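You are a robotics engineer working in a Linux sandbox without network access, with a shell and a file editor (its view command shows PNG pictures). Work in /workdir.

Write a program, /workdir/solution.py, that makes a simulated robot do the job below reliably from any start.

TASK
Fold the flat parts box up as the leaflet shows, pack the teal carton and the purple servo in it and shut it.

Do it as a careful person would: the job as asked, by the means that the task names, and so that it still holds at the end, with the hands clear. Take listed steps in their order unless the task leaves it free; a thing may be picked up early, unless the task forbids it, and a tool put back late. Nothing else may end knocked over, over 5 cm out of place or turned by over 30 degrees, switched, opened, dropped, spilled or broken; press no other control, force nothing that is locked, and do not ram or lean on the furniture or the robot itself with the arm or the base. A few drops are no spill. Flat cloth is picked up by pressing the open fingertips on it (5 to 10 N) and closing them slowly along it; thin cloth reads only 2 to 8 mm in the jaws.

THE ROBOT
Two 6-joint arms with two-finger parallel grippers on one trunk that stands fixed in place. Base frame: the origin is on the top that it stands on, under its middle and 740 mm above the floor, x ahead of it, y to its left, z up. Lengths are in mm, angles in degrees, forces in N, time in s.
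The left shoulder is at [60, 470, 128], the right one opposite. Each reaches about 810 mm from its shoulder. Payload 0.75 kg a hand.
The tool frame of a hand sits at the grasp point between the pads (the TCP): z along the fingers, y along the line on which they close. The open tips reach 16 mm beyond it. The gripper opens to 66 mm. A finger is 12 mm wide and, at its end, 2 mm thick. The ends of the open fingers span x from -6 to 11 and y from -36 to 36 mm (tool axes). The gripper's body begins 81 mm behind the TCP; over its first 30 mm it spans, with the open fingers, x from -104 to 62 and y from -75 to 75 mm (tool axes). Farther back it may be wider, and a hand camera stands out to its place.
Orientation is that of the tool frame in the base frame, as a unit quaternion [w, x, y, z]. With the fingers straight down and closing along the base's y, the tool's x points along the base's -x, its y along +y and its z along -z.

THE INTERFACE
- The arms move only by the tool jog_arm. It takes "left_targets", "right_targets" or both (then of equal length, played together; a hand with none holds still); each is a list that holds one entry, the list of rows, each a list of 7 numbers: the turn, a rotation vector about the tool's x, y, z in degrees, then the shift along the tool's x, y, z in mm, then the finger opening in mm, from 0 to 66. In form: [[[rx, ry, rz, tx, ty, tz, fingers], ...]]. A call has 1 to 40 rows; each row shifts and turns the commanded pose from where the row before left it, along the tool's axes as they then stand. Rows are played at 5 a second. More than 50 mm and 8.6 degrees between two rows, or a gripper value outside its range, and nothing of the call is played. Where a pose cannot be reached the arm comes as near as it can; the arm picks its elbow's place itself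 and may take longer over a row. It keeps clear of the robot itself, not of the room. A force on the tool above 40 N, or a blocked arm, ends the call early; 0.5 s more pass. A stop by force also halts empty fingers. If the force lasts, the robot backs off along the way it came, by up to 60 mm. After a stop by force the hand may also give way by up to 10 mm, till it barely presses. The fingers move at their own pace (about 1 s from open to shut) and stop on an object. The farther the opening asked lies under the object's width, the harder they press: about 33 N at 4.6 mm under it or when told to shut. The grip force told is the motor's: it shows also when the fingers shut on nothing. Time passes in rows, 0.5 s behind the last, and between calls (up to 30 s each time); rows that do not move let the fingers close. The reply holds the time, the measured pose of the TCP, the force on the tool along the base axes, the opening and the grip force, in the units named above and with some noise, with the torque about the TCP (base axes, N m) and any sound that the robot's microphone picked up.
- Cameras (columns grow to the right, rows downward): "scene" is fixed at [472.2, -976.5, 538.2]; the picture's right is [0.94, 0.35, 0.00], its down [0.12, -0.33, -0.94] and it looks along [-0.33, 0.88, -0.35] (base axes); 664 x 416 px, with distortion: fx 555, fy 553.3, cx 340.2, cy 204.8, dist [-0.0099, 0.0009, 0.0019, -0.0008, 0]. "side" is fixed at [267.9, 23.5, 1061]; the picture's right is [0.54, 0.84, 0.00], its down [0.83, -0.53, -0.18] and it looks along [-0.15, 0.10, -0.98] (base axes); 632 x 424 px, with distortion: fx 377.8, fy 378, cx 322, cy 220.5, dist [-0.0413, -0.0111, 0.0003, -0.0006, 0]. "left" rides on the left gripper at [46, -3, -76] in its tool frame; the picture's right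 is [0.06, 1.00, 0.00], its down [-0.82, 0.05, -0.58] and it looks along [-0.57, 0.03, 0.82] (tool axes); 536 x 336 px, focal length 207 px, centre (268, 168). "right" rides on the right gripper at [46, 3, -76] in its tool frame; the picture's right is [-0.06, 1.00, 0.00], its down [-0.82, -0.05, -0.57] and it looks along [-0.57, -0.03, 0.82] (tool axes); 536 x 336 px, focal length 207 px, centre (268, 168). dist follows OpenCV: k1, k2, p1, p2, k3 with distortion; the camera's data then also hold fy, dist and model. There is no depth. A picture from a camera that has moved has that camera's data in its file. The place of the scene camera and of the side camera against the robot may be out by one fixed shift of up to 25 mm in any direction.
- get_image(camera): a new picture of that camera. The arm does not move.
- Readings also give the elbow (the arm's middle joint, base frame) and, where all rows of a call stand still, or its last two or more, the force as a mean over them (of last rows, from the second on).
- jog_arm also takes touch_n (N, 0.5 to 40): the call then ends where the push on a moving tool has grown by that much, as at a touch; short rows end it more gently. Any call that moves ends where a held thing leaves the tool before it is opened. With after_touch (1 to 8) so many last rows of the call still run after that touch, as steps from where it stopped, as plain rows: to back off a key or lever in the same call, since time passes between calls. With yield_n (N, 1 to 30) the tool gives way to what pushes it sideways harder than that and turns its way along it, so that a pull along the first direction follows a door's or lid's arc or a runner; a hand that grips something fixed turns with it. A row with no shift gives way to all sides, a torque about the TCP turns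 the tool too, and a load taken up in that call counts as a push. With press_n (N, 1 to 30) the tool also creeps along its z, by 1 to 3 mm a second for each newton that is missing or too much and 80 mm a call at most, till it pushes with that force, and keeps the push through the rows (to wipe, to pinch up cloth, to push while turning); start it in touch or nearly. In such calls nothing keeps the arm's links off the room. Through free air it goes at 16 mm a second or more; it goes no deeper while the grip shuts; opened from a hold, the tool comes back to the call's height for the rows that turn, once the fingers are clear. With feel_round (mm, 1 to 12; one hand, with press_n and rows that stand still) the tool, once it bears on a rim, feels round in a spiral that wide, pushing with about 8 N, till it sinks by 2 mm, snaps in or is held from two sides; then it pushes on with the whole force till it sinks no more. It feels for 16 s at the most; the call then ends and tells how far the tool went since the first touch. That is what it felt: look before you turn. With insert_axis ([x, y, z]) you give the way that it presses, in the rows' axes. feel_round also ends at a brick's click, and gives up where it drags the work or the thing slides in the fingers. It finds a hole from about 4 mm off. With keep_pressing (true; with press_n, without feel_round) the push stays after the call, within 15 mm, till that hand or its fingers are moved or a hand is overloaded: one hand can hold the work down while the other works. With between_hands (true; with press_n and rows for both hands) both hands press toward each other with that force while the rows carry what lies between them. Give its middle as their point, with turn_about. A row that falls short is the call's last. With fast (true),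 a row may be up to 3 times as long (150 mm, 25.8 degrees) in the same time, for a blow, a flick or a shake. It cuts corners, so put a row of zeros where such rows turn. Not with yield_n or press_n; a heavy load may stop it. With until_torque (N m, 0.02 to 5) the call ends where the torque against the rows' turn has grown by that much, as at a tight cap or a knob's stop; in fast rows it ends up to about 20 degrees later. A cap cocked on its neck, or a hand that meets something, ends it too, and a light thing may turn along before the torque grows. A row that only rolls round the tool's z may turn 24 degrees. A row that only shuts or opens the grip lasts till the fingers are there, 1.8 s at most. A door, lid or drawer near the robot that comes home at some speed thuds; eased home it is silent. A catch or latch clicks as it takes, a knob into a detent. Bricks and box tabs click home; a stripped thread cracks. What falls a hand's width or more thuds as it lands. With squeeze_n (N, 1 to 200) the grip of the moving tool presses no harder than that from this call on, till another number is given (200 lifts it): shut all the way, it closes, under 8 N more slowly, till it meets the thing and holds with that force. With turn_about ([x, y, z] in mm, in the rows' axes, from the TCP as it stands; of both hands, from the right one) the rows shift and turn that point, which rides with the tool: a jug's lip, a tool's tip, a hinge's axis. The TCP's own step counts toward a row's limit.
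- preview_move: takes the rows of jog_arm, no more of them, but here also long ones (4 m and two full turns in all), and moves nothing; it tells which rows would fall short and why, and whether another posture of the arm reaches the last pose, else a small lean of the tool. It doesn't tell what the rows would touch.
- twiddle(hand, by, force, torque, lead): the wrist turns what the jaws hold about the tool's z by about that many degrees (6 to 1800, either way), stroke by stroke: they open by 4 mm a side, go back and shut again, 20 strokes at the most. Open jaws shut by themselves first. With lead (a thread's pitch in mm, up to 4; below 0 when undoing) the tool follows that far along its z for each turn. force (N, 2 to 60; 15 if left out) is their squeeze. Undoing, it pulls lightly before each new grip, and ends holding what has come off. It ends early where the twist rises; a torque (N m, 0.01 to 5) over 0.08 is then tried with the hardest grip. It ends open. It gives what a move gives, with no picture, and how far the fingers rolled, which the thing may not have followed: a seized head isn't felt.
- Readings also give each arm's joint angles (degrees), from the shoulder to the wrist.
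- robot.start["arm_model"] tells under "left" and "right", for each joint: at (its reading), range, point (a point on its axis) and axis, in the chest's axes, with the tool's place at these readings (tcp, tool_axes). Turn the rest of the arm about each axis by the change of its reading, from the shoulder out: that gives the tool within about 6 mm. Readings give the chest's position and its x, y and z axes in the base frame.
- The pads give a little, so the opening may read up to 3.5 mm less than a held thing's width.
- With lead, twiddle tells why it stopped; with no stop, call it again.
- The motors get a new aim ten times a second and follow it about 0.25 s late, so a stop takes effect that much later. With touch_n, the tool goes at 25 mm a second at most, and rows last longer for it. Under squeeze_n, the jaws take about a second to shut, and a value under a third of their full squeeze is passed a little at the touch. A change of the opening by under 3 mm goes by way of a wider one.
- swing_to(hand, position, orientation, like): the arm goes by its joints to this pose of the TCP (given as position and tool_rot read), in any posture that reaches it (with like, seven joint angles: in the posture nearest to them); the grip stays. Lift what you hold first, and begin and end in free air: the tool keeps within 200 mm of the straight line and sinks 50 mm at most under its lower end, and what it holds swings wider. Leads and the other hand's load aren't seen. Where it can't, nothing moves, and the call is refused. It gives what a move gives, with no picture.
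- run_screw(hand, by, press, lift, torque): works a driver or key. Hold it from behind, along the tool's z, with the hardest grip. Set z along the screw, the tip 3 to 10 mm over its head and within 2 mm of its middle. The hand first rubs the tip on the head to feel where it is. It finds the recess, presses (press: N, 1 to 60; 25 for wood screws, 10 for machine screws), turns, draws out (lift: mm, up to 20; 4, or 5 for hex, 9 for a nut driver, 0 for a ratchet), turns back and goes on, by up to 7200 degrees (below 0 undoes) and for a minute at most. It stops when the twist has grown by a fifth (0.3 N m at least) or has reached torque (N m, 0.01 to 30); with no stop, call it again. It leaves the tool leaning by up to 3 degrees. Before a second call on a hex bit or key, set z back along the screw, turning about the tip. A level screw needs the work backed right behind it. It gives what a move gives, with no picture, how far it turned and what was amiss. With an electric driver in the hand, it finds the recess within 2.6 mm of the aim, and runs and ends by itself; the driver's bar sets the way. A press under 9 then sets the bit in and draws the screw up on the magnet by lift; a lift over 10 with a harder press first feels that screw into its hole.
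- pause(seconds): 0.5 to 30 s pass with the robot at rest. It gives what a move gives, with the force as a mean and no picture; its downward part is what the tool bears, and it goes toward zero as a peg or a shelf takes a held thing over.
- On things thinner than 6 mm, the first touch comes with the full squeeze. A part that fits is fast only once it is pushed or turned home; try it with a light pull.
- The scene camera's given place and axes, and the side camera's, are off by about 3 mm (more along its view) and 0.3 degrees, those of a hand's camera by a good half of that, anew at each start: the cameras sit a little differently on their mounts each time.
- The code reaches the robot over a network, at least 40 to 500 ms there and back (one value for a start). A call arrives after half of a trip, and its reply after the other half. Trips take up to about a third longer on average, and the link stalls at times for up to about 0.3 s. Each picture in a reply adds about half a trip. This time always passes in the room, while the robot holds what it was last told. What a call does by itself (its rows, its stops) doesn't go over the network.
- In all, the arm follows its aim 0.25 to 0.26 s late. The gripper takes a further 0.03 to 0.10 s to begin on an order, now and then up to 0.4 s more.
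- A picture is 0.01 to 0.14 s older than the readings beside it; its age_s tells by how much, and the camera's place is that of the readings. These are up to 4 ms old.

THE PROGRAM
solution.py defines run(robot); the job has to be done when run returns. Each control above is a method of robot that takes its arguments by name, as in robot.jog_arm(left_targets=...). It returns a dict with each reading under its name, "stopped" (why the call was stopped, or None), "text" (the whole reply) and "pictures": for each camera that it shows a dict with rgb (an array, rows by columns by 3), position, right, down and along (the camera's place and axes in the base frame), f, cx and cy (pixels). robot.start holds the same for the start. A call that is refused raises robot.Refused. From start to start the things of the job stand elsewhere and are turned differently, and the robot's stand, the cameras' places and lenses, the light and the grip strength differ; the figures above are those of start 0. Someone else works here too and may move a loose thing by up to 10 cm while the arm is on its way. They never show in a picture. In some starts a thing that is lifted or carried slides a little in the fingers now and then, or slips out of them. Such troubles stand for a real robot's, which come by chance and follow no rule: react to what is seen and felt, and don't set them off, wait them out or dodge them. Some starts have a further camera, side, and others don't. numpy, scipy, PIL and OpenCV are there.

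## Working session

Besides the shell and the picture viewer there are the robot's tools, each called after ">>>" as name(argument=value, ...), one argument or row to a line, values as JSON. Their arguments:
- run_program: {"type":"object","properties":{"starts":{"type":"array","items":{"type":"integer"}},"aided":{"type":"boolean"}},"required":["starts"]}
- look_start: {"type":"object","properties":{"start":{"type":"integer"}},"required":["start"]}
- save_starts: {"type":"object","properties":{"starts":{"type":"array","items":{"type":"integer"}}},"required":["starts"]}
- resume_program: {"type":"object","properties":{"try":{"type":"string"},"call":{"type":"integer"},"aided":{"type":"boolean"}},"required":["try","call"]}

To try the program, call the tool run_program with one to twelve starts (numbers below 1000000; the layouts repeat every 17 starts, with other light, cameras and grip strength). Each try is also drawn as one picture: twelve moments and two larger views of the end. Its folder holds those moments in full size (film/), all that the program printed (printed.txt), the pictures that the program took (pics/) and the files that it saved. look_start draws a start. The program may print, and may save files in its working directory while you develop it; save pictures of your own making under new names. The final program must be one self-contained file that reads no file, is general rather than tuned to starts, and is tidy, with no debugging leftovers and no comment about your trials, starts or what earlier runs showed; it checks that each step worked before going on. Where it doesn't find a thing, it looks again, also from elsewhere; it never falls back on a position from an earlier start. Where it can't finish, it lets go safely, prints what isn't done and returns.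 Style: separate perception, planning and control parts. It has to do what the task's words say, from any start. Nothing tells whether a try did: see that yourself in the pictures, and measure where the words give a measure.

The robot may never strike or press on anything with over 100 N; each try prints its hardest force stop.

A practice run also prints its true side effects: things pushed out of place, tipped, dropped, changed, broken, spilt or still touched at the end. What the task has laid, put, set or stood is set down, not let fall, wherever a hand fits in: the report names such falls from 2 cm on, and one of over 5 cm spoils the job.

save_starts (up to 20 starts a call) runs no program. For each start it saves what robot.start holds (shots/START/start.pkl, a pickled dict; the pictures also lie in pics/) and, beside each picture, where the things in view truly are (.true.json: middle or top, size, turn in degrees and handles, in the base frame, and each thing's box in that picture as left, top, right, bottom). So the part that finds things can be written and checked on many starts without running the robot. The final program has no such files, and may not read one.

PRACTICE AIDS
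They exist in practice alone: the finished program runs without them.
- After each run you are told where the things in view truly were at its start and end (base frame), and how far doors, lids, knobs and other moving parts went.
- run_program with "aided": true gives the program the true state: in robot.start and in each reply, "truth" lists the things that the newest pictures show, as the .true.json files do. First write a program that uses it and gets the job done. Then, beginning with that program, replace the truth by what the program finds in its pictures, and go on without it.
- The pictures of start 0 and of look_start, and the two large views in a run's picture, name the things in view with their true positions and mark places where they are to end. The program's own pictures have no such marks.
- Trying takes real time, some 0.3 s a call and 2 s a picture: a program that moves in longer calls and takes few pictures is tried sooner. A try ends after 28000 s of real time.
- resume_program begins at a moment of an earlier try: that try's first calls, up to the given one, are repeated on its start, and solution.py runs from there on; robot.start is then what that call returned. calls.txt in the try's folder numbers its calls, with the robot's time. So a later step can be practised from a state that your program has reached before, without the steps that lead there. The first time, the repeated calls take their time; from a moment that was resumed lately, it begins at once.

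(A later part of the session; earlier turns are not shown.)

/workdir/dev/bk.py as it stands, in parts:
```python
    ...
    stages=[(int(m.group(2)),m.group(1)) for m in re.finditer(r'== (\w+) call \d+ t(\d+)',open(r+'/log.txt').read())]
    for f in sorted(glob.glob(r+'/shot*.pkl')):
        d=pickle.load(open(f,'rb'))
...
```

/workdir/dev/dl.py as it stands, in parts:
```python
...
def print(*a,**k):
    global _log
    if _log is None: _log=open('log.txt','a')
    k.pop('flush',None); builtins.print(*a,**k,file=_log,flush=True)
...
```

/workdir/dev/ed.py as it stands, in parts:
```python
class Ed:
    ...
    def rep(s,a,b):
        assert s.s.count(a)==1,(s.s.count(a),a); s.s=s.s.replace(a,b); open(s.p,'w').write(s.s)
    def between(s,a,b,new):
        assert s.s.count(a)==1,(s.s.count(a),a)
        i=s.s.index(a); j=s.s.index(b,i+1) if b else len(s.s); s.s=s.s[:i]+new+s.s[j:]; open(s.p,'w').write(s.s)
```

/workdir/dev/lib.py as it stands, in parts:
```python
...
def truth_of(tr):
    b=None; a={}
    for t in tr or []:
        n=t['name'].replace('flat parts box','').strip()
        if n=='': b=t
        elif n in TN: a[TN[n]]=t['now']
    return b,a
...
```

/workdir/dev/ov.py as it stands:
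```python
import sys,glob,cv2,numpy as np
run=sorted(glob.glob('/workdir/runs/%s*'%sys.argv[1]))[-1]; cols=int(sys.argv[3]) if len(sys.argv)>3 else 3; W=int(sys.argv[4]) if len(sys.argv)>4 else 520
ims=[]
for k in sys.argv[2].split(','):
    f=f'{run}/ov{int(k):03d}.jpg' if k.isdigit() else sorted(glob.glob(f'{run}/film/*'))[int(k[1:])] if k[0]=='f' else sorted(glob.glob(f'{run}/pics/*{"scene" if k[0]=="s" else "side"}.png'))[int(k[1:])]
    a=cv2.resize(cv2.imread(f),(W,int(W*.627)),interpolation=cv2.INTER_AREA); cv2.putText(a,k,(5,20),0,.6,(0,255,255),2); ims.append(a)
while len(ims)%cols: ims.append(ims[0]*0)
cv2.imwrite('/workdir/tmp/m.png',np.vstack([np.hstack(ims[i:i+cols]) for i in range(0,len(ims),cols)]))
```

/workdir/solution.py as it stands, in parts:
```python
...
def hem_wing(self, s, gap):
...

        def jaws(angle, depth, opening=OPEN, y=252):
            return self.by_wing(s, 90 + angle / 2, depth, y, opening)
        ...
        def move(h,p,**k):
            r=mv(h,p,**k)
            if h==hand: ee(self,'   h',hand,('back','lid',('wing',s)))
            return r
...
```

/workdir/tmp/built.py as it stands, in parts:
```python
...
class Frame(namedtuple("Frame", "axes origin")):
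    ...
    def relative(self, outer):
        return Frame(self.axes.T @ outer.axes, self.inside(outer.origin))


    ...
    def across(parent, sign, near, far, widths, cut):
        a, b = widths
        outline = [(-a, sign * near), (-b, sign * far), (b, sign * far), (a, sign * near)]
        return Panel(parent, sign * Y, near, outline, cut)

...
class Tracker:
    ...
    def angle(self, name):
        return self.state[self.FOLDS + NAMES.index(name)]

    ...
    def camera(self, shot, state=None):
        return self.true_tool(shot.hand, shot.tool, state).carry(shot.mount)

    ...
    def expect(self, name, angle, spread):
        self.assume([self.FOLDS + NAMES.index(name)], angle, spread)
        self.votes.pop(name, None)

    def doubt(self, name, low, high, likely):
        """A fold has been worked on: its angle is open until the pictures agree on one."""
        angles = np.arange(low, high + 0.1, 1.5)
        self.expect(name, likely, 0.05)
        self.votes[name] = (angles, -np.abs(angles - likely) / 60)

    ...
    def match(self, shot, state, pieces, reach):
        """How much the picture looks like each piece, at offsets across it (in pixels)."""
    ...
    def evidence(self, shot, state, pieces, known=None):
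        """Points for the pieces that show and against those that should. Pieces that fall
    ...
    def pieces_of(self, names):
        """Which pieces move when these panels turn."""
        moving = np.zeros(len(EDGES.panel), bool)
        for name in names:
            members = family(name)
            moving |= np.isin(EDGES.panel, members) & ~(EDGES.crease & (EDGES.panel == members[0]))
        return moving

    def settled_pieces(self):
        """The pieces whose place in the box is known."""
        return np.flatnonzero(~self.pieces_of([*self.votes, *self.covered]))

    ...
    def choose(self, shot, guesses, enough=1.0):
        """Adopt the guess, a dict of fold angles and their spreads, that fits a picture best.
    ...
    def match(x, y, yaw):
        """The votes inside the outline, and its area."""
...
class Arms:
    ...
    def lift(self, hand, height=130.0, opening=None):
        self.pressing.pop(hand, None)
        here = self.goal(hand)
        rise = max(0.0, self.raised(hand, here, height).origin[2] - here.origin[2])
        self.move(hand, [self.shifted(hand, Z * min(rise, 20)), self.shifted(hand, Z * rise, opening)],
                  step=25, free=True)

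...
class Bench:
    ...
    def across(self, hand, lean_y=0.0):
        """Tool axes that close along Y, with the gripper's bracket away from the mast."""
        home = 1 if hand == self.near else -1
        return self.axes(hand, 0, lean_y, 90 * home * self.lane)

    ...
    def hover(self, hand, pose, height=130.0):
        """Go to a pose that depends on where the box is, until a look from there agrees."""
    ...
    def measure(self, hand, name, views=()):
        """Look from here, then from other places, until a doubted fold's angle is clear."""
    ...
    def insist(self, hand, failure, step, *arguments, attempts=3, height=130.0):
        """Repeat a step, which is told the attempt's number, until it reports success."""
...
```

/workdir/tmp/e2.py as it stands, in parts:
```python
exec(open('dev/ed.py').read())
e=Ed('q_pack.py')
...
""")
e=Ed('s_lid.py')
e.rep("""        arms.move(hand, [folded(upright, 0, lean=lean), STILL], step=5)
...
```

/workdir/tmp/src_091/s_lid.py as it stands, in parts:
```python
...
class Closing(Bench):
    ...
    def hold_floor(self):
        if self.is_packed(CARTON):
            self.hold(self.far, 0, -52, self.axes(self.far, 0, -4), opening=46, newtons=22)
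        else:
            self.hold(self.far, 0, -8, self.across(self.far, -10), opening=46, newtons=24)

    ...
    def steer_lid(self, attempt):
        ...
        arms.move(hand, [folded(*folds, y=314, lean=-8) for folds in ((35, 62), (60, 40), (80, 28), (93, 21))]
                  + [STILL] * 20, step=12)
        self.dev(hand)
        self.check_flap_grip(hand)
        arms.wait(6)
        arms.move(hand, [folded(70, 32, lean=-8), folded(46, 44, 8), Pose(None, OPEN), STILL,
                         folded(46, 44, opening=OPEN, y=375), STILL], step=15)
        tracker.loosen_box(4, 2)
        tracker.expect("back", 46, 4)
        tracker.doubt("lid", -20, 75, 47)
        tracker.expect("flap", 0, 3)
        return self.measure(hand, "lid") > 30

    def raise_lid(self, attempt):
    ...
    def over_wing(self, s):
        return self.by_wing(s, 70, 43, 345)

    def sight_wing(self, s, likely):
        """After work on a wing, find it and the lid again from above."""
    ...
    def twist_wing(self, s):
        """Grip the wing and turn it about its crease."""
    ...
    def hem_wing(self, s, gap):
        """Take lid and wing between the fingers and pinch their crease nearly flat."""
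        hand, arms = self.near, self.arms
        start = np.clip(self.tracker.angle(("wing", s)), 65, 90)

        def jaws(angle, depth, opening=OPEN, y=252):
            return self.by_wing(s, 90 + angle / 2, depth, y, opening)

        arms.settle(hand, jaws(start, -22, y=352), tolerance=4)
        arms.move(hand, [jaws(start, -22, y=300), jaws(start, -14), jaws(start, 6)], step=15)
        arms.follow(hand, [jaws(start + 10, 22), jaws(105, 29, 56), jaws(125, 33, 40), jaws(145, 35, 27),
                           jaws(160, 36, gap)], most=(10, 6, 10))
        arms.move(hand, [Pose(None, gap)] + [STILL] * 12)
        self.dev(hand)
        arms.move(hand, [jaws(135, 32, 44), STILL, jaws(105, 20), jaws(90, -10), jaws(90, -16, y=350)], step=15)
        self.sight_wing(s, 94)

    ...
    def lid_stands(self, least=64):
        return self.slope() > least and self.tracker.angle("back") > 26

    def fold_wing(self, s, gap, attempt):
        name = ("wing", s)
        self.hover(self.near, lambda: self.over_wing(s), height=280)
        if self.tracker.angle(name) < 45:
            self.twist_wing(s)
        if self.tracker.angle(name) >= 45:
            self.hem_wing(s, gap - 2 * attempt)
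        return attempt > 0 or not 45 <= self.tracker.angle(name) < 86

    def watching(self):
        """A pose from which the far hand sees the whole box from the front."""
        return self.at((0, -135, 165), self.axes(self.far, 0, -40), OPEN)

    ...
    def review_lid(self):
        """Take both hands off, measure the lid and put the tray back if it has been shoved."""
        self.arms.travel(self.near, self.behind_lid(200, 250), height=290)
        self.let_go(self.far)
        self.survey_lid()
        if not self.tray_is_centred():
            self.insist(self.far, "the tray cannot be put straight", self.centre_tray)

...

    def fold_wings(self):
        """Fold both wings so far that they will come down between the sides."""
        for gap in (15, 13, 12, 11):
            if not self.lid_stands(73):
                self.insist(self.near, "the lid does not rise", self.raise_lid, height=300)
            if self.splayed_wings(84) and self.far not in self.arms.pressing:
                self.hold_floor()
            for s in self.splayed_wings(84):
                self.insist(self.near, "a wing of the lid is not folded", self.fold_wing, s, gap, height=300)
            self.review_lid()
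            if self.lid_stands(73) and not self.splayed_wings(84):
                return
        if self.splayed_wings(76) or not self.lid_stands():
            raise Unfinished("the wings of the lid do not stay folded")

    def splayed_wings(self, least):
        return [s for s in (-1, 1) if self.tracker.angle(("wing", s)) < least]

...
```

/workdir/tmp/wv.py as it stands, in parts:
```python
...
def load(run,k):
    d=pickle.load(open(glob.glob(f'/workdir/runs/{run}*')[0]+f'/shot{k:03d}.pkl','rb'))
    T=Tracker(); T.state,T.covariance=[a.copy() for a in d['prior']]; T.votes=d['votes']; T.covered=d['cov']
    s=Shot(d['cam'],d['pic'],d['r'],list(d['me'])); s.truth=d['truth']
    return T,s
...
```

```bash
cd /workdir && sed 's/  */ /g' runs/092*/log.txt | grep -v "choose\|^#" | cut -c1-130
```

```text
auto (0.30500000000000016, '/workdir/runs/086_start112/state_fold_wings.pkl')
 L1r 77/159 (164 -31 182) T(174 -37 180) s-=91/91 e--=90/87 e-+=90/92 s+=89/90 e+-=90/87 e++=95/97 front=90/90 top=81/80 inner=98/
 >twist_1991 t510 lid=43 flap=-32 w-=128 (-69 110 156) F(-5 -2 6) g3/33 lean(-0 9) T(174 -36 1 180 0)
 C2r (165 -32 181) T(173 -37 179) back=42/42 lid=-99/39 w-=68/60
 h t522 lid=37 w-=68 (-94 154 153) F(-1 1 4) g66/0 lean(0 9) T(173 -37 2 179 0)
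 h t523 lid=44 w-=68 (-82 141 152) F(4 6 -2) g66/0 lean(-0 9) T(173 -37 2 179 0)
 h t524 lid=45 w-=76 (-75 125 155) F(3 7 -2) g66/0 lean(-0 9) T(173 -37 2 179 0)
 h t526 lid=50 w-=102 (-70 125 153) F(-10 -6 4) g56/1 lean(0 8) T(173 -37 2 179 0)
 h t527 lid=47 w-=128 (-58 126 153) F(-9 -7 4) g40/1 lean(0 8) T(172 -38 2 179 0)
 h t529 lid=46 w-=147 (-51 130 153) F(-7 -5 2) g26/3 lean(0 8) T(172 -38 2 178 0)
 !331 stopped in row 2 (right hand): the held thing left the tool;
 holds left 24 (1 -6 30)
 h t534 lid=44 w-=161 (-48 134 153) F(2 2 -0) g16/2 lean(0 8) T(172 -37 1 178 0)
 h t537 lid=44 w-=161 (-48 134 153) F(2 2 1) g16/3 lean(0 8) T(172 -37 1 178 0)
 C3r (163 -30 180) T(172 -37 178) back=39/42 lid=-99/39 w-=95/92
 L4r 71/152 (160 -34 182) T(172 -37 178) back=39/41 lid~39 flap=-1/2 w-~90
 >twist_1991 t561 lid=48 flap=-31 w+=131 (60 109 150) F(-2 0 4) g2/33 lean(1 9) T(171 -38 1 178 0)
 C5r (159 -34 184) T(173 -38 -179) back=35/38 lid=-99/35 w+=70/64
 h t574 lid=33 w+=70 (91 173 143) F(-0 -0 6) g66/0 lean(0 18) T(173 -38 1 -179 0)
 h t575 lid=47 w+=70 (84 160 143) F(4 6 -0) g66/0 lean(-0 17) T(173 -38 1 -179 0)
 h t576 lid=48 w+=70 (73 143 150) F(2 5 -3) g66/0 lean(0 18) T(173 -38 1 -179 0)
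 h t578 lid=49 w+=101 (65 142 151) F(5 5 -2) g56/0 lean(-0 18) T(173 -38 1 -179 0)
 h t579 lid=49 w+=128 (60 143 151) F(7 3 0) g40/1 lean(-1 18) T(173 -38 1 -178 0)
 h t581 lid=48 w+=142 (53 149 148) F(3 -7 2) g26/1 lean(-1 18) T(173 -38 1 -178 0)
 h t583 lid=47 w+=159 (49 156 145) F(0 -5 5) g16/3 lean(-0 18) T(173 -38 1 -178 0)
 h t586 lid=47 w+=160 (49 156 144) F(-1 -4 4) g16/2 lean(-0 18) T(173 -38 1 -178 0)
 C6r (158 -31 185) T(173 -38 -178) back=31/34 lid=-99/33 w+=92/92
```

```bash
cd /workdir && cat dev/lp.py; grep -n "hem_wi" runs/086_start112/log.txt | cut -c1-60; awk '{print}' runs/086_start112/calls.txt | sed -n '318,336p' | cut -c1-150
```

```text
import sys,glob,cv2,numpy as np
ims=[]
for a in sys.argv[3:]:
    r,sel=a.split(':'); fs=sorted(glob.glob(f'/workdir/runs/{r}/pics/*.png'))
    for k in eval('['+sel+']'):
        im=cv2.imread(fs[k]); n=fs[k].split('/')[-1][:-4]
        if 'left' in n or 'right' in n: im=im[::-1,::-1].copy()
        cv2.putText(im,r[-3:]+' '+n,(5,18),0,.6,(0,255,255),2); ims.append(im)
c,W=int(sys.argv[1]),int(sys.argv[2])
ims=[cv2.resize(a,(W,W*336//536),interpolation=cv2.INTER_AREA) for a in ims]
while len(ims)%c: ims.append(ims[0]*0)
cv2.imwrite('/workdir/tmp/m.png',np.vstack([np.hstack(ims[i:i+c]) for i in range(0,len(ims),c)]))
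102:  >hem_wi1974 t530 lid=45 flap=10 w-=132 (-53 148 148) F
106:  >hem_wi1974 t556 lid=37 flap=1 w-=165 (-46 131 156) F(
113:  >hem_wi1974 t601 lid=42 flap=11 w+=127 (51 152 147) F(
119:#378 hem_wing1973 N (54 140 151) lag(1 -0 -0) F(0 -3 1) 
120:  >hem_wi1974 t629 lid=38 flap=3 w+=115 (54 140 151) F(0
138:#427 hem_wing1973 N (53 139 153) lag(1 0 -0) F(-0 -1 1) 
139:  >hem_wi1974 t701 lid=47 flap=11 w+=139 (53 139 153) F(
143:  >hem_wi1974 t725 lid=42 flap=3 w+=162 (49 139 155) F(1
318 520.9 s jog_arm
319 522.1 s jog_arm
320 523.7 s jog_arm
321 524.9 s jog_arm
322 526.1 s jog_arm
323 527.1 s jog_arm
324 530.3 s jog_arm
325 530.4 s get_image
326 533.8 s jog_arm
327 536.4 s jog_arm
328 536.5 s get_image
329 539.9 s jog_arm
330 539.9 s get_image
331 542.3 s jog_arm
332 544.9 s jog_arm
333 546.4 s jog_arm
334 547.5 s jog_arm
335 548.7 s jog_arm
336 550.5 s jog_arm
```

```bash
cd /workdir && python3 - <<'E'
import glob,re
calls=[l.split() for l in open('runs/086_start112/calls.txt') if 'get_image' in l]
fs=sorted(glob.glob('runs/086_start112/pics/*.png')); off=len(fs)-len(calls)
for i,c in enumerate(calls):
    if 505<float(c[1])<640: print(i+off,c[:2],fs[i+off].split('/')[-1])
E
```

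```text
69 ['313', '509.0'] 354_right.png
70 ['316', '514.8'] 358_right.png
71 ['325', '530.4'] 367_right.png
72 ['328', '536.5'] 370_right.png
73 ['330', '539.9'] 372_right.png
74 ['339', '555.8'] 382_right.png
75 ['342', '562.0'] 385_right.png
76 ['344', '566.2'] 387_right.png
77 ['350', '579.1'] 394_right.png
78 ['353', '584.8'] 397_right.png
79 ['362', '600.8'] 406_right.png
80 ['365', '606.9'] 410_right.png
81 ['367', '610.5'] 412_right.png
82 ['379', '628.9'] 424_right.png
83 ['382', '635.0'] 427_right.png
```

```bash
cd /workdir && python3 dev/lp.py 3 420 "086_start112:71,74,79,82,70,78"
```

```text
(no output)
```

View /workdir/tmp/m.png

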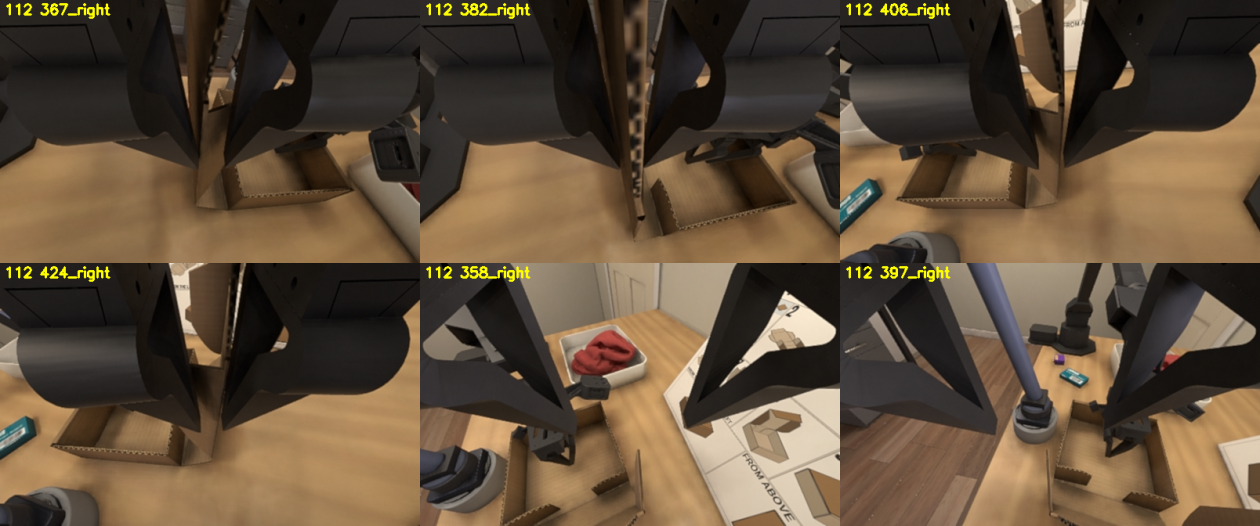

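```bash
cd /workdir && sed -i 's/opening=OPEN, y=252):/opening=OPEN, y=244 if s>0 else 261):/' solution.py && sed -i "s/('back','lid',('wing',s))/('lid','flap',('wing',s))/" solution.py
```

```text
(no output)
```

>>> resume_program(
  try="086_start112",
  call=305,
  aided=true,
)

```text
start 112: the program ran to its end; ended at 600 s after 75 calls; force stops 0; side effects: post box is still touched; picture: runs/093_start112/film.png
truly, at the start (base frame, mm): flat parts box middle [100.0, -156.0, 2.0], turned -177.0 degrees; teal carton middle [80.0, 209.0, 8.0], turned -31.0 degrees; flat parts box inside top [100.0, -157.0, 3.0], turned -177.0 degrees; purple servo middle [123.0, 84.0, 10.0], turned -149.0 degrees; red t-shirt middle [337.0, 247.0, 40.0]; box leaflet middle [481.0, -187.0, 133.0], turned -102.0 degrees; white basket middle [325.0, 265.0, 30.0], turned -90.0 degrees; flat parts box left side middle [220.0, -150.0, 2.0], turned to 0.0 degrees (shut 90.0, open 0.0); flat parts box left back ear middle [225.0, -258.0, 2.0], turned to 0.0 degrees (shut 90.0, open 0.0); flat parts box left front ear middle [216.0, -43.0, 2.0], turned to -0.0 degrees (shut 90.0, open 0.0); flat parts box left lid wing middle [219.0, -370.0, 2.0], turned to 0.0 degrees (shut 90.0, open 0.0); flat parts box back wall middle [105.0, -266.0, 2.0], turned to -0.0 degrees (shut 90.0, open 0.0); flat parts box inner wall middle [92.0, 19.0, 2.0], turned to -0.0 degrees (shut 90.0, open 0.0); flat parts box wall top middle [94.0, -13.0, 2.0], turned to -0.0 degrees (shut 90.0, open 0.0); flat parts box front wall middle [95.0, -45.0, 2.0], turned to -0.0 degrees (shut 90.0, open 0.0); flat parts box lid middle [109.0, -372.0, 2.0], turned to 0.0 degrees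 (shut 90.0, open 0.0)
truly, at the end (base frame, mm): flat parts box middle [171.0, -37.0, 2.0], turned 179.0 degrees; teal carton middle [80.0, 209.0, 8.0], turned -31.0 degrees; flat parts box inside top [171.0, -39.0, 3.0], turned 179.0 degrees; purple servo middle [17.0, 302.0, 10.0], turned 98.0 degrees; flat parts box inner wall middle [172.0, 38.0, 32.0], turned to 97.7 degrees (shut 90.0, open 0.0); flat parts box front wall middle [172.0, 45.0, 31.0], turned to 89.6 degrees (shut 90.0, open 0.0); flat parts box wall top middle [172.0, 41.0, 60.0], turned to 81.5 degrees (shut 90.0, open 0.0); flat parts box left side middle [262.0, -38.0, 31.0], turned to 91.2 degrees (shut 90.0, open 0.0); flat parts box right front ear middle [109.0, 42.0, 31.0], turned to 89.6 degrees (shut 90.0, open 0.0); flat parts box right side middle [79.0, -36.0, 31.0], turned to 88.9 degrees (shut 90.0, open 0.0); flat parts box left back ear middle [232.0, -116.0, 30.0], turned to 89.9 degrees (shut 90.0, open 0.0); flat parts box right back ear middle [108.0, -112.0, 31.0], turned to 94.5 degrees (shut 90.0, open 0.0); flat parts box back wall middle [170.0, -144.0, 16.0], turned to 30.8 degrees (shut 90.0, open 0.0); flat parts box lid flap middle [169.0, -243.0, 192.0], turned to -8.5 degrees (shut 90.0, open 0.0); flat parts box right lid wing middle [85.0, -179.0, 113.0], turned to 96.4 degrees (shut 90.0, open 0.0); flat parts box lid middle [169.0, -199.0, 101.0], turned to 35.4 degrees (shut 90.0, open 0.0)
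truly, parts that move: flat parts box left side turns from 90 (shut) to 0 (open) degrees: 0 at the start, 0 to 91.2 on the way, 91.2 at the end; flat parts box left back ear turns from 90 (shut) to 0 (open) degrees: 0 at the start, 0 to 90 on the way, 89.9 at the end; flat parts box left front ear turns from 90 (shut) to 0 (open) degrees: -0 at the start, -0 to -0 on the way, -0 at the end; flat parts box left lid wing turns from 90 (shut) to 0 (open) degrees: 0 at the start, 0 to 158.3 on the way, 89.1 at the end; flat parts box back wall turns from 90 (shut) to 0 (open) degrees: -0 at the start, -0 to 46.5 on the way, 30.8 at the end; flat parts box inner wall turns from 90 (shut) to 0 (open) degrees: -0 at the start, -0 to 97.9 on the way, 97.7 at the end; flat parts box wall top turns from 90 (shut) to 0 (open) degrees: -0 at the start, -0 to 81.5 on the way, 81.5 at the end; flat parts box front wall turns from 90 (shut) to 0 (open) degrees: -0 at the start, -0 to 89.6 on the way, 89.6 at the end
```

```bash
cd /workdir && sed 's/  */ /g' runs/093*/log.txt | grep -v "choose\|^#" | cut -c1-110 | tail -n +3
```

```text
 >twist_1991 t510 back=39 lid=44 flap=-32 w-=128 w+=1 (-70 111 157) F(-6 -2 8) g3/33 lean(-0 9) T(174 -36 1 18
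 C2r (166 -32 181) T(173 -37 179) back=41/44 lid=36/33 w-=68/63
 h t521 lid=36 flap=-4 w-=68 (-94 163 161) F(-2 1 4) g66/0 lean(0 13) T(173 -37 2 179 0)
 h t522 lid=36 flap=-4 w-=68 (-81 150 160) F(5 7 -3) g66/0 lean(-0 13) T(173 -37 2 179 0)
 h t524 lid=35 flap=-4 w-=75 (-75 136 164) F(2 5 -2) g66/1 lean(-0 13) T(173 -37 2 179 0)
 h t525 lid=37 flap=-4 w-=105 (-69 132 164) F(-10 -7 3) g56/0 lean(0 12) T(173 -37 2 179 0)
 h t527 lid=37 flap=-4 w-=124 (-62 138 164) F(-11 -7 2) g40/1 lean(1 13) T(170 -39 2 177 0)
 h t528 lid=36 flap=-4 w-=137 (-53 140 163) F(-10 -7 3) g27/2 lean(1 13) T(169 -39 2 177 0)
 !331 stopped in row 2 (right hand): the held thing left the tool;
 holds left 24 (1 -7 30)
 h t534 lid=36 flap=-4 w-=157 (-52 142 162) F(-0 2 -1) g18/2 lean(1 13) T(168 -37 1 177 0)
 h t538 lid=36 flap=-4 w-=157 (-52 142 162) F(-1 1 0) g14/4 lean(1 13) T(168 -37 1 177 0)
 C3r (164 -32 180) T(168 -37 177) back=43/38 lid=35/39 w-=89/93
 L4r 81/166 (163 -30 178) T(169 -37 177) e+-=90/87 back=43/39 flap=-4/2 w-~89
 >twist_1991 t562 back=33 lid=50 flap=-34 w+=130 (61 115 149) F(-3 -5 5) g2/33 lean(1 12) T(168 -37 1 176 0)
 C5r (164 -35 181) T(171 -39 179) back=36/36 lid=36/35 w+=69/63
 h t576 lid=43 flap=-8 w+=69 (93 172 139) F(1 2 7) g66/0 lean(0 19) T(171 -39 1 179 0)
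 h t577 lid=54 flap=-12 w+=69 (84 157 139) F(4 7 -1) g66/0 lean(0 18) T(171 -39 1 179 0)
 h t578 lid=58 flap=-11 w+=70 (73 143 142) F(3 5 -2) g66/0 lean(-0 19) T(171 -39 1 179 0)
 h t580 lid=58 flap=-13 w+=101 (66 143 143) F(5 2 4) g56/0 lean(-1 19) T(171 -39 1 179 0)
 h t581 lid=59 flap=-10 w+=126 (61 145 141) F(5 -3 6) g41/2 lean(-1 19) T(171 -39 1 179 0)
 h t583 lid=59 flap=-5 w+=139 (52 150 137) F(5 -3 3) g30/0 lean(-1 19) T(171 -39 1 180 0)
 !368 stopped in row 2 (right hand): the held thing left the tool;
 holds left 24 (0 -7 30)
 h t589 lid=58 flap=-2 w+=158 (47 154 137) F(0 2 2) g19/1 lean(-0 19) T(171 -38 1 179 0)
 !373 stopped in row 2 (right hand): the held thing left the tool;
 holds left 24 (1 -6 29)
 h t594 lid=57 flap=-4 w+=163 (46 154 136) F(-1 -2 2) g15/2 lean(-0 19) T(171 -37 1 180 0)
 C6r (162 -34 182) T(171 -37 179) back=31/34 lid=35/31 w+=96/93
```

```bash
cd /workdir && cat > tmp/e1.py <<'E'
exec(open('dev/ed.py').read()); e=Ed('s_lid.py')
e.rep('''self.across(self.far, -10), opening=46, newtons=24)''','''self.across(self.far, -10), opening=60, newtons=24)''')
e.rep('''        tracker.expect("back", 46, 4)
        tracker.doubt("lid", -20, 75, 47)
        tracker.expect("flap", 0, 3)
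        return self.measure(hand, "lid") > 30
''','''        tracker.expect("back", 47, 3)
        tracker.doubt("lid", -20, 75, 38)
        tracker.expect("flap", 0, 3)
        return 28 < self.measure(hand, "lid") < 49 and tracker.agreement > 0.3
''')
e.rep('''        def jaws(angle, depth, opening=OPEN, y=252):
''','''        def jaws(angle, depth, opening=OPEN, y=259):
            """Any deeper, and the gripper's body would catch the flap's edge."""
''')
e.rep("self.sight_wing(s, 94)","self.sight_wing(s, 96)")
e.between('    def fold_wing(self, s, gap, attempt):','    def watching(self):','''    def fold_wing(self, s):
        name = ("wing", s)
        for gap in (10, 8):
            self.hover(self.near, lambda: self.over_wing(s), height=280)
            if self.tracker.angle(name) < 45:
                self.twist_wing(s)
            if self.tracker.angle(name) >= 45:
                self.hem_wing(s, gap)
            if not 45 <= self.tracker.angle(name) < 88:
                return

''')
e.between('    def fold_wings(self):','    def splayed_wings(self, least):','''    def work_wings(self, attempt):
        if not self.lid_stands(73):
            self.insist(self.near, "the lid does not rise", self.raise_lid, height=300)
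        try:
            for s in self.splayed_wings(87):
                if self.far not in self.arms.pressing:
                    self.hold_floor()
                self.fold_wing(s)
        except Snag:
            self.arms.lift(self.near, 300, OPEN)
        self.review_lid()
        return self.lid_stands(73 - 2 * attempt) and not self.splayed_wings(87 - 2 * attempt)

    def fold_wings(self):
        """Fold both wings so far that they will come down between the sides."""
        self.insist(self.near, "the wings of the lid do not stay folded", self.work_wings, attempts=5, height=300)

''')
E
cat dev/ed.py; python3 tmp/e1.py; dev/K 091_start135 bend_flap 60 | cut -c1-120
```

```text
class Ed:
    def __init__(s,name): s.p='/workdir/src/'+name; s.s=open(s.p).read()
    def rep(s,a,b):
        assert s.s.count(a)==1,(s.s.count(a),a); s.s=s.s.replace(a,b); open(s.p,'w').write(s.s)
    def between(s,a,b,new):
        assert s.s.count(a)==1,(s.s.count(a),a)
        i=s.s.index(a); j=s.s.index(b,i+1) if b else len(s.s); s.s=s.s[:i]+new+s.s[j:]; open(s.p,'w').write(s.s)
# 091_start135
 ba00 b36 l39 f-12 (1 151 44) F(4 6 1) g44/0 L53) T(168 -11 2 -178 0)
 tw35 b34 l40 f-12 (-2 177 207) F(3 -17 -3) g66/0 L-38) T(168 -11 2 -178 0)
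 tw38 b20 l50 f-12 (4 138 196) F(-5 21 4) g0/25 L-37) T(168 -3 2 -178 0)
 SNAG the flap is not in the fingers
 C62l (170 -9 182) T(168 -3 -178) b-99/41 l38/45
 su50 l38 f-10 (-5 -42 221) F(3 -9 -3) g66/0 L-42) T(168 -3 2 -178 0)
 ba00 b0 l8 f-10 (2 147 45) F(2 7 2) g44/0 L53) T(172 32 2 180 0)
 ri95 b0 l13 (-1 94 64) F(2 7 1) g44/0 L52) T(172 31 2 180 0)
 ri00 b0 l13 (-0 56 66) F(3 8 2) g44/0 L52) T(172 31 2 180 0)
 ri13 b1 l14 (-0 45 68) F(3 9 0) g64/0 L41) T(168 40 2 179 0)
 C66l (166 30 177) T(168 40 179) b1/90 l14/46 f-99/96
 pu48 b1 l14 (-0 -54 102) F(-4 11 -1) g44/0 L-27) T(168 40 2 179 0)
 pu50 b1 l14 (1 -47 96) F(-4 8 0) g35/0 L-44) T(168 40 2 179 0)
 pu52 b1 l14 (-1 -53 77) F(0 3 5) g35/0 L-52) T(168 40 2 179 0)
 pu54 b3 l16 (-0 -70 74) F(3 -10 -2) g47/0 L-3) T(163 68 2 171 0)
 C68l (166 58 173) T(163 68 171) b3/88 l16/46 f-99/94
 pu48 b3 l16 (1 -49 102) F(-6 10 0) g42/0 L-29) T(163 68 2 171 0)
 pu50 b3 l16 (-1 -43 98) F(-3 5 -0) g33/0 L-47) T(163 68 2 171 0)
 pu52 b3 l16 (-1 -48 77) F(-1 2 7) g34/0 L-54) T(163 68 2 171 0)
 pu54 b4 l16 (1 -67 74) F(4 -8 -2) g48/0 L-3) T(161 79 2 168 0)
 C70l (169 71 171) T(161 79 168) b4/89 l16/44 f-99/95
 pu48 b4 l16 (0 -50 102) F(-6 10 -1) g42/0 L-29) T(161 79 2 168 0)
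 pu50 b4 l16 (-1 -43 100) F(-1 2 3) g32/0 L-50) T(161 79 2 168 0)
 pu52 b4 l16 (-1 -48 76) F(-2 1 5) g32/0 L-57) T(161 79 2 168 0)
 pu54 b4 l17 (0 -68 75) F(6 -8 -2) g48/0 L-3) T(161 98 2 167 0)
 C72l (171 90 170) T(161 98 167) b4/88 l17/40 f-10/38
 C74l (173 90 169) T(161 98 167) b-99/3 l17/16
 su50 l17 f-10 (-7 -38 212) F(5 -5 -4) g66/0 L-43) T(161 98 2 167 0)
 fe35 f-10 (-1 -76 26) F(-3 3 6) g4/32 L-1) T(159 90 2 166 0)
 SNAG the fingers missed the front wall
 fe35 l17 f-10 (-2 -76 25) F(-2 1 7) g4/32 L-1) T(157 84 2 166 0)
 SNAG the fingers missed the front wall
 fe35 l17 f-10 (-0 -76 26) F(-2 1 6) g4/32 L-1) T(156 79 2 165 0)
 SNAG the fingers missed the front wall
```

```bash
cd /workdir && W=150 dev/C 091_start135 bend_flap | head -34 | sed 's/ w[-+]=[-0-9/]*//g'; python3 dev/ov.py 091_start135 59,60,63,64,65,66 3 420
```

```text
# 091_start135
== bend_flap call 402 t719
 L59l 114/224 (166 -14 181) T(168 -11 -178) flap=-12/-0
 >back_u2100 t733 back=36 lid=39 flap=-12 (1 151 44) F(4 6 1) g44/0 lean(0 53) T(168 -11 2 -178 0)
 L60l 65/128 (166 -12 181) T(168 -11 -178) e+-~87 flap=-12/-1
 >twist_2135 t744 back=34 lid=40 flap=-12 (-2 177 207) F(3 -17 -3) g66/0 lean(-4 -38) T(168 -11 2 -178 0)
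 >twist_2138 t748 back=20 lid=50 flap=-12 (4 138 196) F(-5 21 4) g0/25 lean(-4 -37) T(168 -3 2 -178 0)
 SNAG the flap is not in the fingers
 L61l 70/132 (170 -8 181) T(168 -3 -178) back~45 lid=38/45 flap=-10/-1
 choose [('(80 173)', '(41 45)')]
 C62l (170 -9 182) T(168 -3 -178) back=-99/41 lid=38/45
 L63l 43/107 (165 -10 180) T(168 -3 -178) back~40 lid=38/44 flap=-10/-1[2][1]
 >survey2050 t767 lid=38 flap=-10 (-5 -42 221) F(3 -9 -3) g66/0 lean(-0 -42) T(168 -3 2 -178 0)
 L64l 83/191 (165 -9 179) T(168 -3 -178) lid=38/43 flap=-10/94[-2]
 L65l 85/209 (165 -9 179) T(168 -3 -178) back~37 lid=38/44 flap=-10/97
 >back_u2100 t781 back=0 lid=8 flap=-10 (2 147 45) F(2 7 2) g44/0 lean(0 53) T(172 32 2 180 0)
== lower_lid call 440 t781
 >right_2195 t792 back=0 lid=13 (-1 94 64) F(2 7 1) g44/0 lean(0 52) T(172 31 2 180 0)
 >right_2200 t797 back=0 lid=13 (-0 56 66) F(3 8 2) g44/0 lean(1 52) T(172 31 2 180 0)
 front finger (14 -84 47)
 >right_2213 t805 back=1 lid=14 (-0 45 68) F(3 9 0) g64/0 lean(0 41) T(168 40 2 179 0)
 choose [('(57 143)', '(90 46 96)'), ('(55 141)', '(88 48 95)'), ('(24 90)', '(89 67 95)')]
 C66l (166 30 177) T(168 40 179) back=1/90 lid=14/46 flap=-99/96
 >lid_st2230 t807 back=1 lid=14 (8 -100 152) F(1 2 -6) g66/0 lean(1 -40) T(168 40 2 179 0)
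== tuck_flap call 460 t807
 L67l 34/105 (166 40 177) T(168 40 179) e+-~87 top=91/82 inner=88/102 back=1/90 lid=14/46 flap~89
 >push_f2248 t819 back=1 lid=14 (-0 -54 102) F(-4 11 -1) g44/0 lean(-0 -27) T(168 40 2 179 0)
 >push_f2250 t824 back=1 lid=14 (1 -47 96) F(-4 8 0) g35/0 lean(-1 -44) T(168 40 2 179 0)
 >push_f2252 t828 back=1 lid=14 (-1 -53 77) F(0 3 5) g35/0 lean(0 -52) T(168 40 2 179 0)
 >push_f2254 t832 back=3 lid=16 (-0 -70 74) F(3 -10 -2) g47/0 lean(-0 -3) T(163 68 2 171 0)
 choose [('(53 138)', '(88 46 94)'), ('(53 138)', '(87 45 33)'), ('(49 125)', '(88 56 42)')]
 C68l (166 58 173) T(163 68 171) back=3/88 lid=16/46 flap=-99/94
 >lid_st2230 t838 back=3 lid=16 (7 -113 163) F(-5 7 2) g66/0 lean(3 -41) T(163 68 2 171 0)
 L69l 20/68 (163 58 172) T(163 68 171) top=91/82 inner=88/102 back=3/87 lid=16/47 flap~93
```

View /workdir/tmp/m.png

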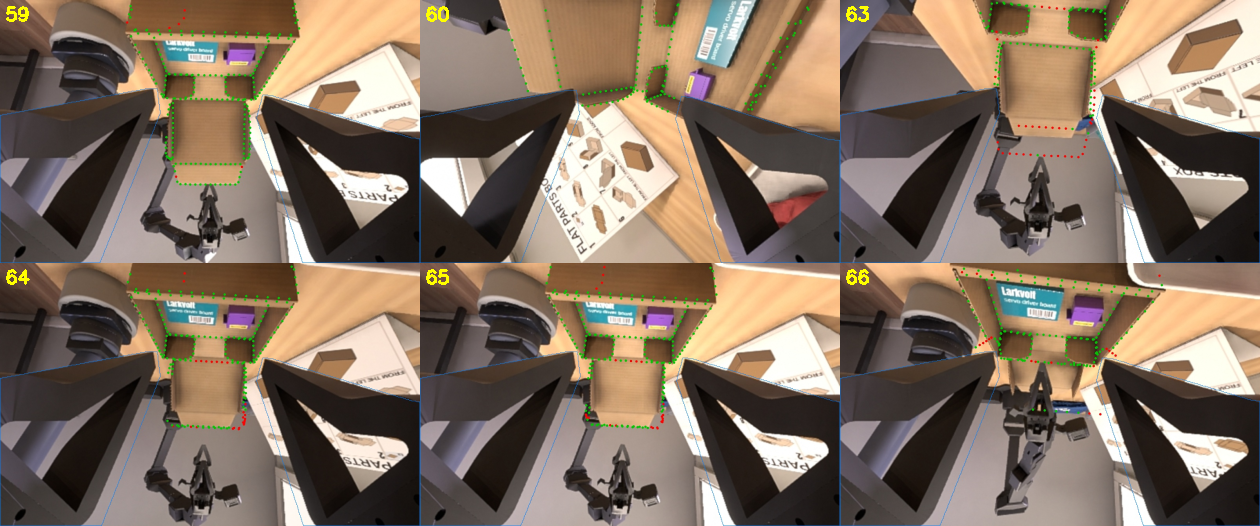

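```bash
cd /workdir && nproc; cat tmp/wv.py | head -20; cat > tmp/ch3.py <<'E'
__name__='x'; exec(open('tmp/wv.py').read())
import time
def log(*a): print(*a)
def ii(v): return '('+' '.join('%.0f'%a for a in v)+')'
for cov in (1,0):
    T,s=load('091_start135',62)
    if not cov: T.covered=[c for c in T.covered if c!='flap']
    g=[{name: (T.angle(name), 2.5) for name in ("back", "lid")}]
    g+= [{"back": (back, 4), "lid": (lid, 4)} for back in range(4, 90, 12) for lid in (range(-10, 56, 13) if back < 55 else range(42, 70, 13))]
    f=T.fit(s,1); print('first',f[:2]); t=time.time(); T.choose(s,g); print(time.time()-t)
E
python3 tmp/ch3.py
```

```text
2
exec(open('/workdir/dev/lib.py').read())
log=print
def ii(v): return '('+' '.join('%.0f'%a for a in v)+')'
def load(run,k):
    d=pickle.load(open(glob.glob(f'/workdir/runs/{run}*')[0]+f'/shot{k:03d}.pkl','rb'))
    T=Tracker(); T.state,T.covariance=[a.copy() for a in d['prior']]; T.votes=d['votes']; T.covered=d['cov']
    s=Shot(d['cam'],d['pic'],d['r'],list(d['me'])); s.truth=d['truth']
    return T,s
if __name__=='__main__':
  for run,k in (('079',22),('079',24),('079',23),('079',12),('073_start75',68),('073_start75',70),('073_start82',57),('073_start82',59),('079',5),('079',9)):
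    T,s=load(run,k); b,ang=truth_of(s.truth)
    for w in(-1,1): T.doubt(('wing',w),30,115,90)
    keep={w:T.votes['wing',w][1] for w in(-1,1)}; A=T.votes['wing',1][0]
    T.correct(s,True)
    print(run,k,ii(T.quality),[(ang.get(('wing',w)),round(T.angle(('wing',w))),round(T.margins['wing',w],1)) for w in(-1,1)])
    for w in(-1,1): print('    ',ii(keep[w][20:54:2]))
  print('    ',ii(A[20:54:2]))
first (90.00793160608127, 172)
   choose [('(92 173)', '(21 27)'), ('(93 174)', '(24 24)'), ('(92 172)', '(19 31)')]
9.490332841873169
first (94.59927197752629, 190)
   choose [('(98 193)', '(20 28)'), ('(97 192)', '(19 32)'), ('(98 193)', '(24 24)')]
10.513241052627563
```

```bash
cd /workdir && cat > tmp/le.py <<'E'
__name__='x'; exec(open('tmp/wv.py').read())
import re,sys
def log(*a): pass
part=int(sys.argv[1]); out=[]
runs=sorted(sum((glob.glob('/workdir/runs/'+p+'*') for p in('084','085','086','087','091')),[]))[part::2]
for r in runs:
    txt=open(r+'/log.txt').read()
    if '== raise_back' not in txt: continue
    stage=None; lines=txt.split('== raise_back_wall')[1].split('\n')
    fs=sorted(glob.glob(r+'/shot*.pkl'))
    marks={}
    for l in lines:
        if l.startswith('=='): stage=l.split()[1]
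        m=re.match(r'  ([LC])(\d+)[lr] ',l)
        if m: marks[int(m[2])]=(m[1],stage)
    for k,(kind,stage) in marks.items():
        if k>=len(fs): continue
        T,s=load(r.split('/')[-1],k); b,ang=truth_of(s.truth)
        if kind=='L':
            f=T.fit(s,1)
            if f.score<.36*f.count: f=max(f,T.fit(s,6),key=lambda f:f.score)
        else:
            l=[l for l in lines if re.match(rf'  C{k}[lr] ',l)][0]
            for n,v in re.findall(r'(back|lid|flap)=\S+?/(-?\d+)',l): T.expect(n,float(v),1.5)
            f=max(T.fit(s,1),T.fit(s,6),key=lambda f:f.score)
        P=np.intersect1d(T.settled_pieces(),np.flatnonzero(T.pieces_of(['lid'])))
        ev=T.evidence(s,f.state,P) if len(P) else (0,0)
        est={n:f.state[18+NAMES.index(n)] for n in('back','lid','flap')}
        cam=T.box(f.state).relative(T.camera(s,f.state)).origin
        out.append((r[14:],k,kind,stage,f.score,f.count,*ev,est,{n:ang.get(n) for n in est},cam))
pickle.dump(out,open(f'tmp/le{part}.pkl','wb'))
E
export OMP_NUM_THREADS=1 OPENBLAS_NUM_THREADS=1; time (python3 tmp/le.py 0 & python3 tmp/le.py 1; wait)
sed -i 's/,62)/,63)/; s/for cov in (1,0)/for cov in (1,)/' tmp/ch3.py; python3 tmp/ch3.py
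```

```text
first (42.91577318724701, 107)
   choose [('(59 117)', '(33 13)'), ('(58 112)', '(21 28)'), ('(58 111)', '(20 38)')]
7.308150768280029
real	1m40.265s
user	2m57.265s
sys	0m1.045s
```

```bash
cd /workdir && cat > tmp/le2.py <<'E'
import pickle,numpy as np,collections
O=pickle.load(open('tmp/le0.pkl','rb'))+pickle.load(open('tmp/le1.pkl','rb'))
G=collections.defaultdict(lambda:([],[]))
for r,k,kind,stage,sc,n,e,c,est,tr,cam in O:
    if cam[1]>-120 or abs(cam[0])>40 or tr['lid'] is None: continue
    view='watch' if cam[1]<-165 else 'v2'
    if est['back']>75: view+='_low' if est['lid']<75 else '_down'
    err=est['lid']-tr['lid']+(est['back']-tr['back'] if tr['back'] is not None else 0)
    bad=abs(err)>(7 if tr['back'] is not None else 12)
    G[view][int(bad)].append((e/max(c,1),c,r,k,err))
for v,(g,b) in G.items():
    print(v,len(g),np.percentile([x[0] for x in g],[0,2,5,10,25,50,90]).round(2),'count',np.percentile([x[1] for x in g],[0,10,50]))
    print('  low good',[(round(x[0],2),x[1],x[2][:3]+x[2][9:],x[3]) for x in sorted(g)[:6]])
    print('  bad',[(round(x[0],2),x[1],x[2][:3]+x[2][9:],x[3],round(x[4])) for x in sorted(b)])
print(sorted(set((round(o[-1][1]/10)*10,round(o[-1][2]/20)*20) for o in O if o[3]=='fold_wings' and abs(o[-1][0])<30))[:30])
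E
python3 tmp/le2.py
```

```text
watch 238 [0.   0.   0.   0.   0.   0.47 0.57] count [ 0.   0.  56.5]
  low good [(0.0, 0, '085102', 67), (0.0, 0, '085109', 63), (0.0, 0, '085109', 73), (0.0, 0, '085110', 58), (0.0, 0, '085110', 62), (0.0, 0, '085110', 78)]
  bad [(-0.14, 38, '086117', 77, -154), (-0.11, 38, '086117', 78, -153), (0.0, 0, '086109', 80, 20), (0.0, 0, '086109', 84, 15), (0.0, 0, '086113', 141, 17), (0.0, 0, '086113', 147, 17), (0.0, 0, '086117', 72, -15), (0.0, 0, '086117', 73, -15), (0.0, 0, '086117', 79, -15), (0.0, 0, '086117', 86, -188), (0.0, 0, '086117', 87, -188), (0.0, 0, '086117', 102, -84), (0.0, 0, '086117', 103, -84), (0.0, 0, '086117', 106, -79), (0.0, 0, '086117', 107, -79), (0.0, 0, '086117', 108, -79), (0.0, 0, '086117', 109, -79), (0.0, 0, '086117', 110, -79), (0.0, 0, '086117', 111, -79), (0.0, 0, '086117', 112, -80), (0.0, 0, '086118', 41, -29), (0.0, 0, '091135', 73, 28), (0.0, 0, '091136', 62, 17), (0.03, 38, '086117', 91, -158), (0.23, 56, '084109', 73, 15), (0.37, 46, '087124', 51, -11), (0.42, 63, '087124', 61, -9), (0.44, 60, '086113', 105, 11), (0.45, 58, '086118', 42, -24), (0.47, 66, '086113', 139, 26), (0.49, 14, '086117', 83, -188), (0.49, 63, '086113', 86, 21), (0.5, 68, '086113', 128, 21), (0.5, 44, '087124', 63, -8), (0.53, 59, '085110', 84, 7), (0.54, 38, '086109', 81, 15), (0.54, 53, '086109', 79, 8), (0.54, 50, '086119', 83, 9), (0.55, 38, '086109', 85, 13), (0.55, 66, '08494', 76, -8), (0.56, 52, '085110', 76, 8), (0.57, 9, '086117', 88, -164), (0.58, 13, '086117', 80, -85), (0.58, 14, '086117', 114, -120), (0.58, 14, '086117', 74, -65)]
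v2 73 [0.21 0.28 0.32 0.37 0.41 0.48 0.55] count [18. 36. 53.]
  low good [(0.21, 18, '086113', 101), (0.26, 28, '091135', 63), (0.31, 22, '086113', 82), (0.31, 62, '086117', 53), (0.32, 50, '085116', 47), (0.36, 61, '084100', 51)]
  bad [(-0.32, 31, '086117', 81, -163), (-0.22, 31, '086117', 89, -164), (-0.2, 38, '086117', 76, -153), (-0.17, 37, '086117', 75, -154), (-0.15, 24, '086117', 113, -111), (0.0, 0, '086117', 84, -188), (0.0, 0, '086117', 85, -206), (0.03, 38, '086117', 90, -159), (0.28, 23, '086117', 96, -174), (0.3, 48, '087124', 52, -19), (0.35, 51, '086118', 43, -23), (0.4, 14, '086117', 82, -182), (0.41, 14, '086117', 92, -175), (0.49, 20, '086117', 104, -82), (0.55, 31, '086109', 82, 16), (0.56, 31, '086109', 86, 13), (0.57, 17, '086117', 115, -121)]
watch_low 45 [0.29 0.29 0.31 0.37 0.42 0.48 0.55] count [14. 22. 31.]
  low good [(0.29, 39, '085113', 78), (0.29, 34, '086113', 121), (0.3, 37, '087121', 67), (0.35, 31, '086114', 72), (0.37, 32, '086119', 84), (0.38, 30, '087123', 60)]
  bad [(0.03, 17, '084109', 82, 123), (0.04, 15, '084109', 84, 124), (0.08, 35, '091135', 66, 121), (0.09, 38, '091135', 70, 112), (0.1, 35, '091135', 68, 115), (0.13, 32, '091135', 72, 108), (0.16, 33, '084109', 76, 69), (0.24, 49, '084100', 67, -12), (0.25, 44, '08494', 84, -10), (0.26, 44, '084109', 77, 37), (0.29, 50, '084109', 78, 35), (0.3, 33, '08494', 88, -14), (0.31, 38, '084109', 74, 39), (0.38, 40, '086113', 79, 15), (0.42, 33, '08494', 86, -11), (0.48, 40, '086113', 140, 16)]
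watch_down 34 [0.24 0.26 0.28 0.32 0.36 0.51 0.54] count [33. 35. 40.]
  low good [(0.24, 42, '08594', 76), (0.28, 41, '086114', 74), (0.28, 47, '084111', 93), (0.32, 37, '08494', 89), (0.33, 40, '086118', 70), (0.35, 40, '08494', 90)]
  bad [(0.29, 40, '086117', 70, -9), (0.36, 42, '084102', 80, -10), (0.37, 41, '084102', 81, -9)]
[(-240, 200), (-230, 200), (-230, 220), (-220, 200), (-220, 220), (-210, 200), (-210, 220), (-200, 200), (-200, 220), (-190, 200), (-140, 240), (-140, 260), (-130, 240), (-130, 260), (-120, 240), (-120, 260)]
```

```bash
cd /workdir && grep -ho "flap=[-0-9]*/[-0-9]*\[[-0-9]*\]" runs/08[4-7]*/log.txt runs/091*/log.txt | sed 's/flap=//' | tr '\n' ' '; echo; grep -h -A2 ">back_u" runs/08[67]*/log.txt runs/091*/log.txt | grep ">twist" | sed 's/  */ /g; s/ w[-+]=[0-9]*//g' | cut -d' ' -f4-9 | tr '\n' ';'
```

```text
68/72[4] 68/74[3] 70/70[4] -12/100[-0] -22/-4[-1] -22/-5[-1] -22/-4[0] 68/73[5] 67/73[3] 46/55[3] 72/67[5] 88/16[3] 90/52[1] 66/68[4] 64/70[4] 59/63[2] 59/62[7] 68/76[3] 64/72[5] 61/64[3] 64/74[4] 76/80[6] 76/76[6] 64/66[4] 61/68[5] 61/62[6] 70/57[3] 70/60[5] 70/63[5] 70/62[7] 60/52[0] 60/62[7] 69/66[3] 34/38[8] 65/54[3] 65/60[5] 76/60[2] 76/69[7] 71/72[6] 68/78[6] 63/74[5] 72/70[6] 70/75[3] 58/70[4] 58/62[4] 52/64[3] 66/63[4] 67/70[4] 64/68[3] 66/69[4] 59/62[5] 63/66[3] 63/64[8] 63/63[8] 60/66[2] 61/63[2] 64/70[4] -10/94[-2] 65/74[4] 65/68[6] 
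back=39 lid=37 flap=0 (3 172 205);back=52 lid=55 flap=-1 (1 107 219);back=44 lid=44 flap=-5 (-0 140 217);back=51 lid=52 flap=61 (-2 65 196);back=35 lid=42 flap=70 (-0 84 207);back=51 lid=52 flap=70 (-1 42 195);back=45 lid=40 flap=60 (-1 122 200);back=50 lid=52 flap=34 (-1 69 206);back=36 lid=43 flap=65 (0 125 195);back=42 lid=50 flap=-11 (-2 131 214);back=37 lid=47 flap=-6 (-1 162 212);back=34 lid=58 flap=-2 (-2 134 210);back=48 lid=51 flap=2 (-1 106 219);back=46 lid=35 flap=-2 (2 165 209);back=40 lid=46 flap=2 (0 144 212);back=38 lid=48 flap=-0 (1 144 207);back=42 lid=43 flap=-10 (0 150 220);back=45 lid=52 flap=2 (-2 104 213);back=42 lid=45 flap=-0 (1 151 212);back=40 lid=49 flap=38 (0 134 198);back=42 lid=49 flap=2 (-0 126 217);back=41 lid=40 flap=-4 (2 160 203);back=40 lid=48 flap=-2 (0 138 211);back=41 lid=41 flap=-8 (-2 160 206);back=40 lid=44 flap=-1 (2 149 212);back=44 lid=41 flap=-9 (-1 154 209);back=41 lid=49 flap=2 (1 144 210);back=34 lid=40 flap=-12 (-2 177 207);back=51 lid=50 flap=1 (0 99 223);
```

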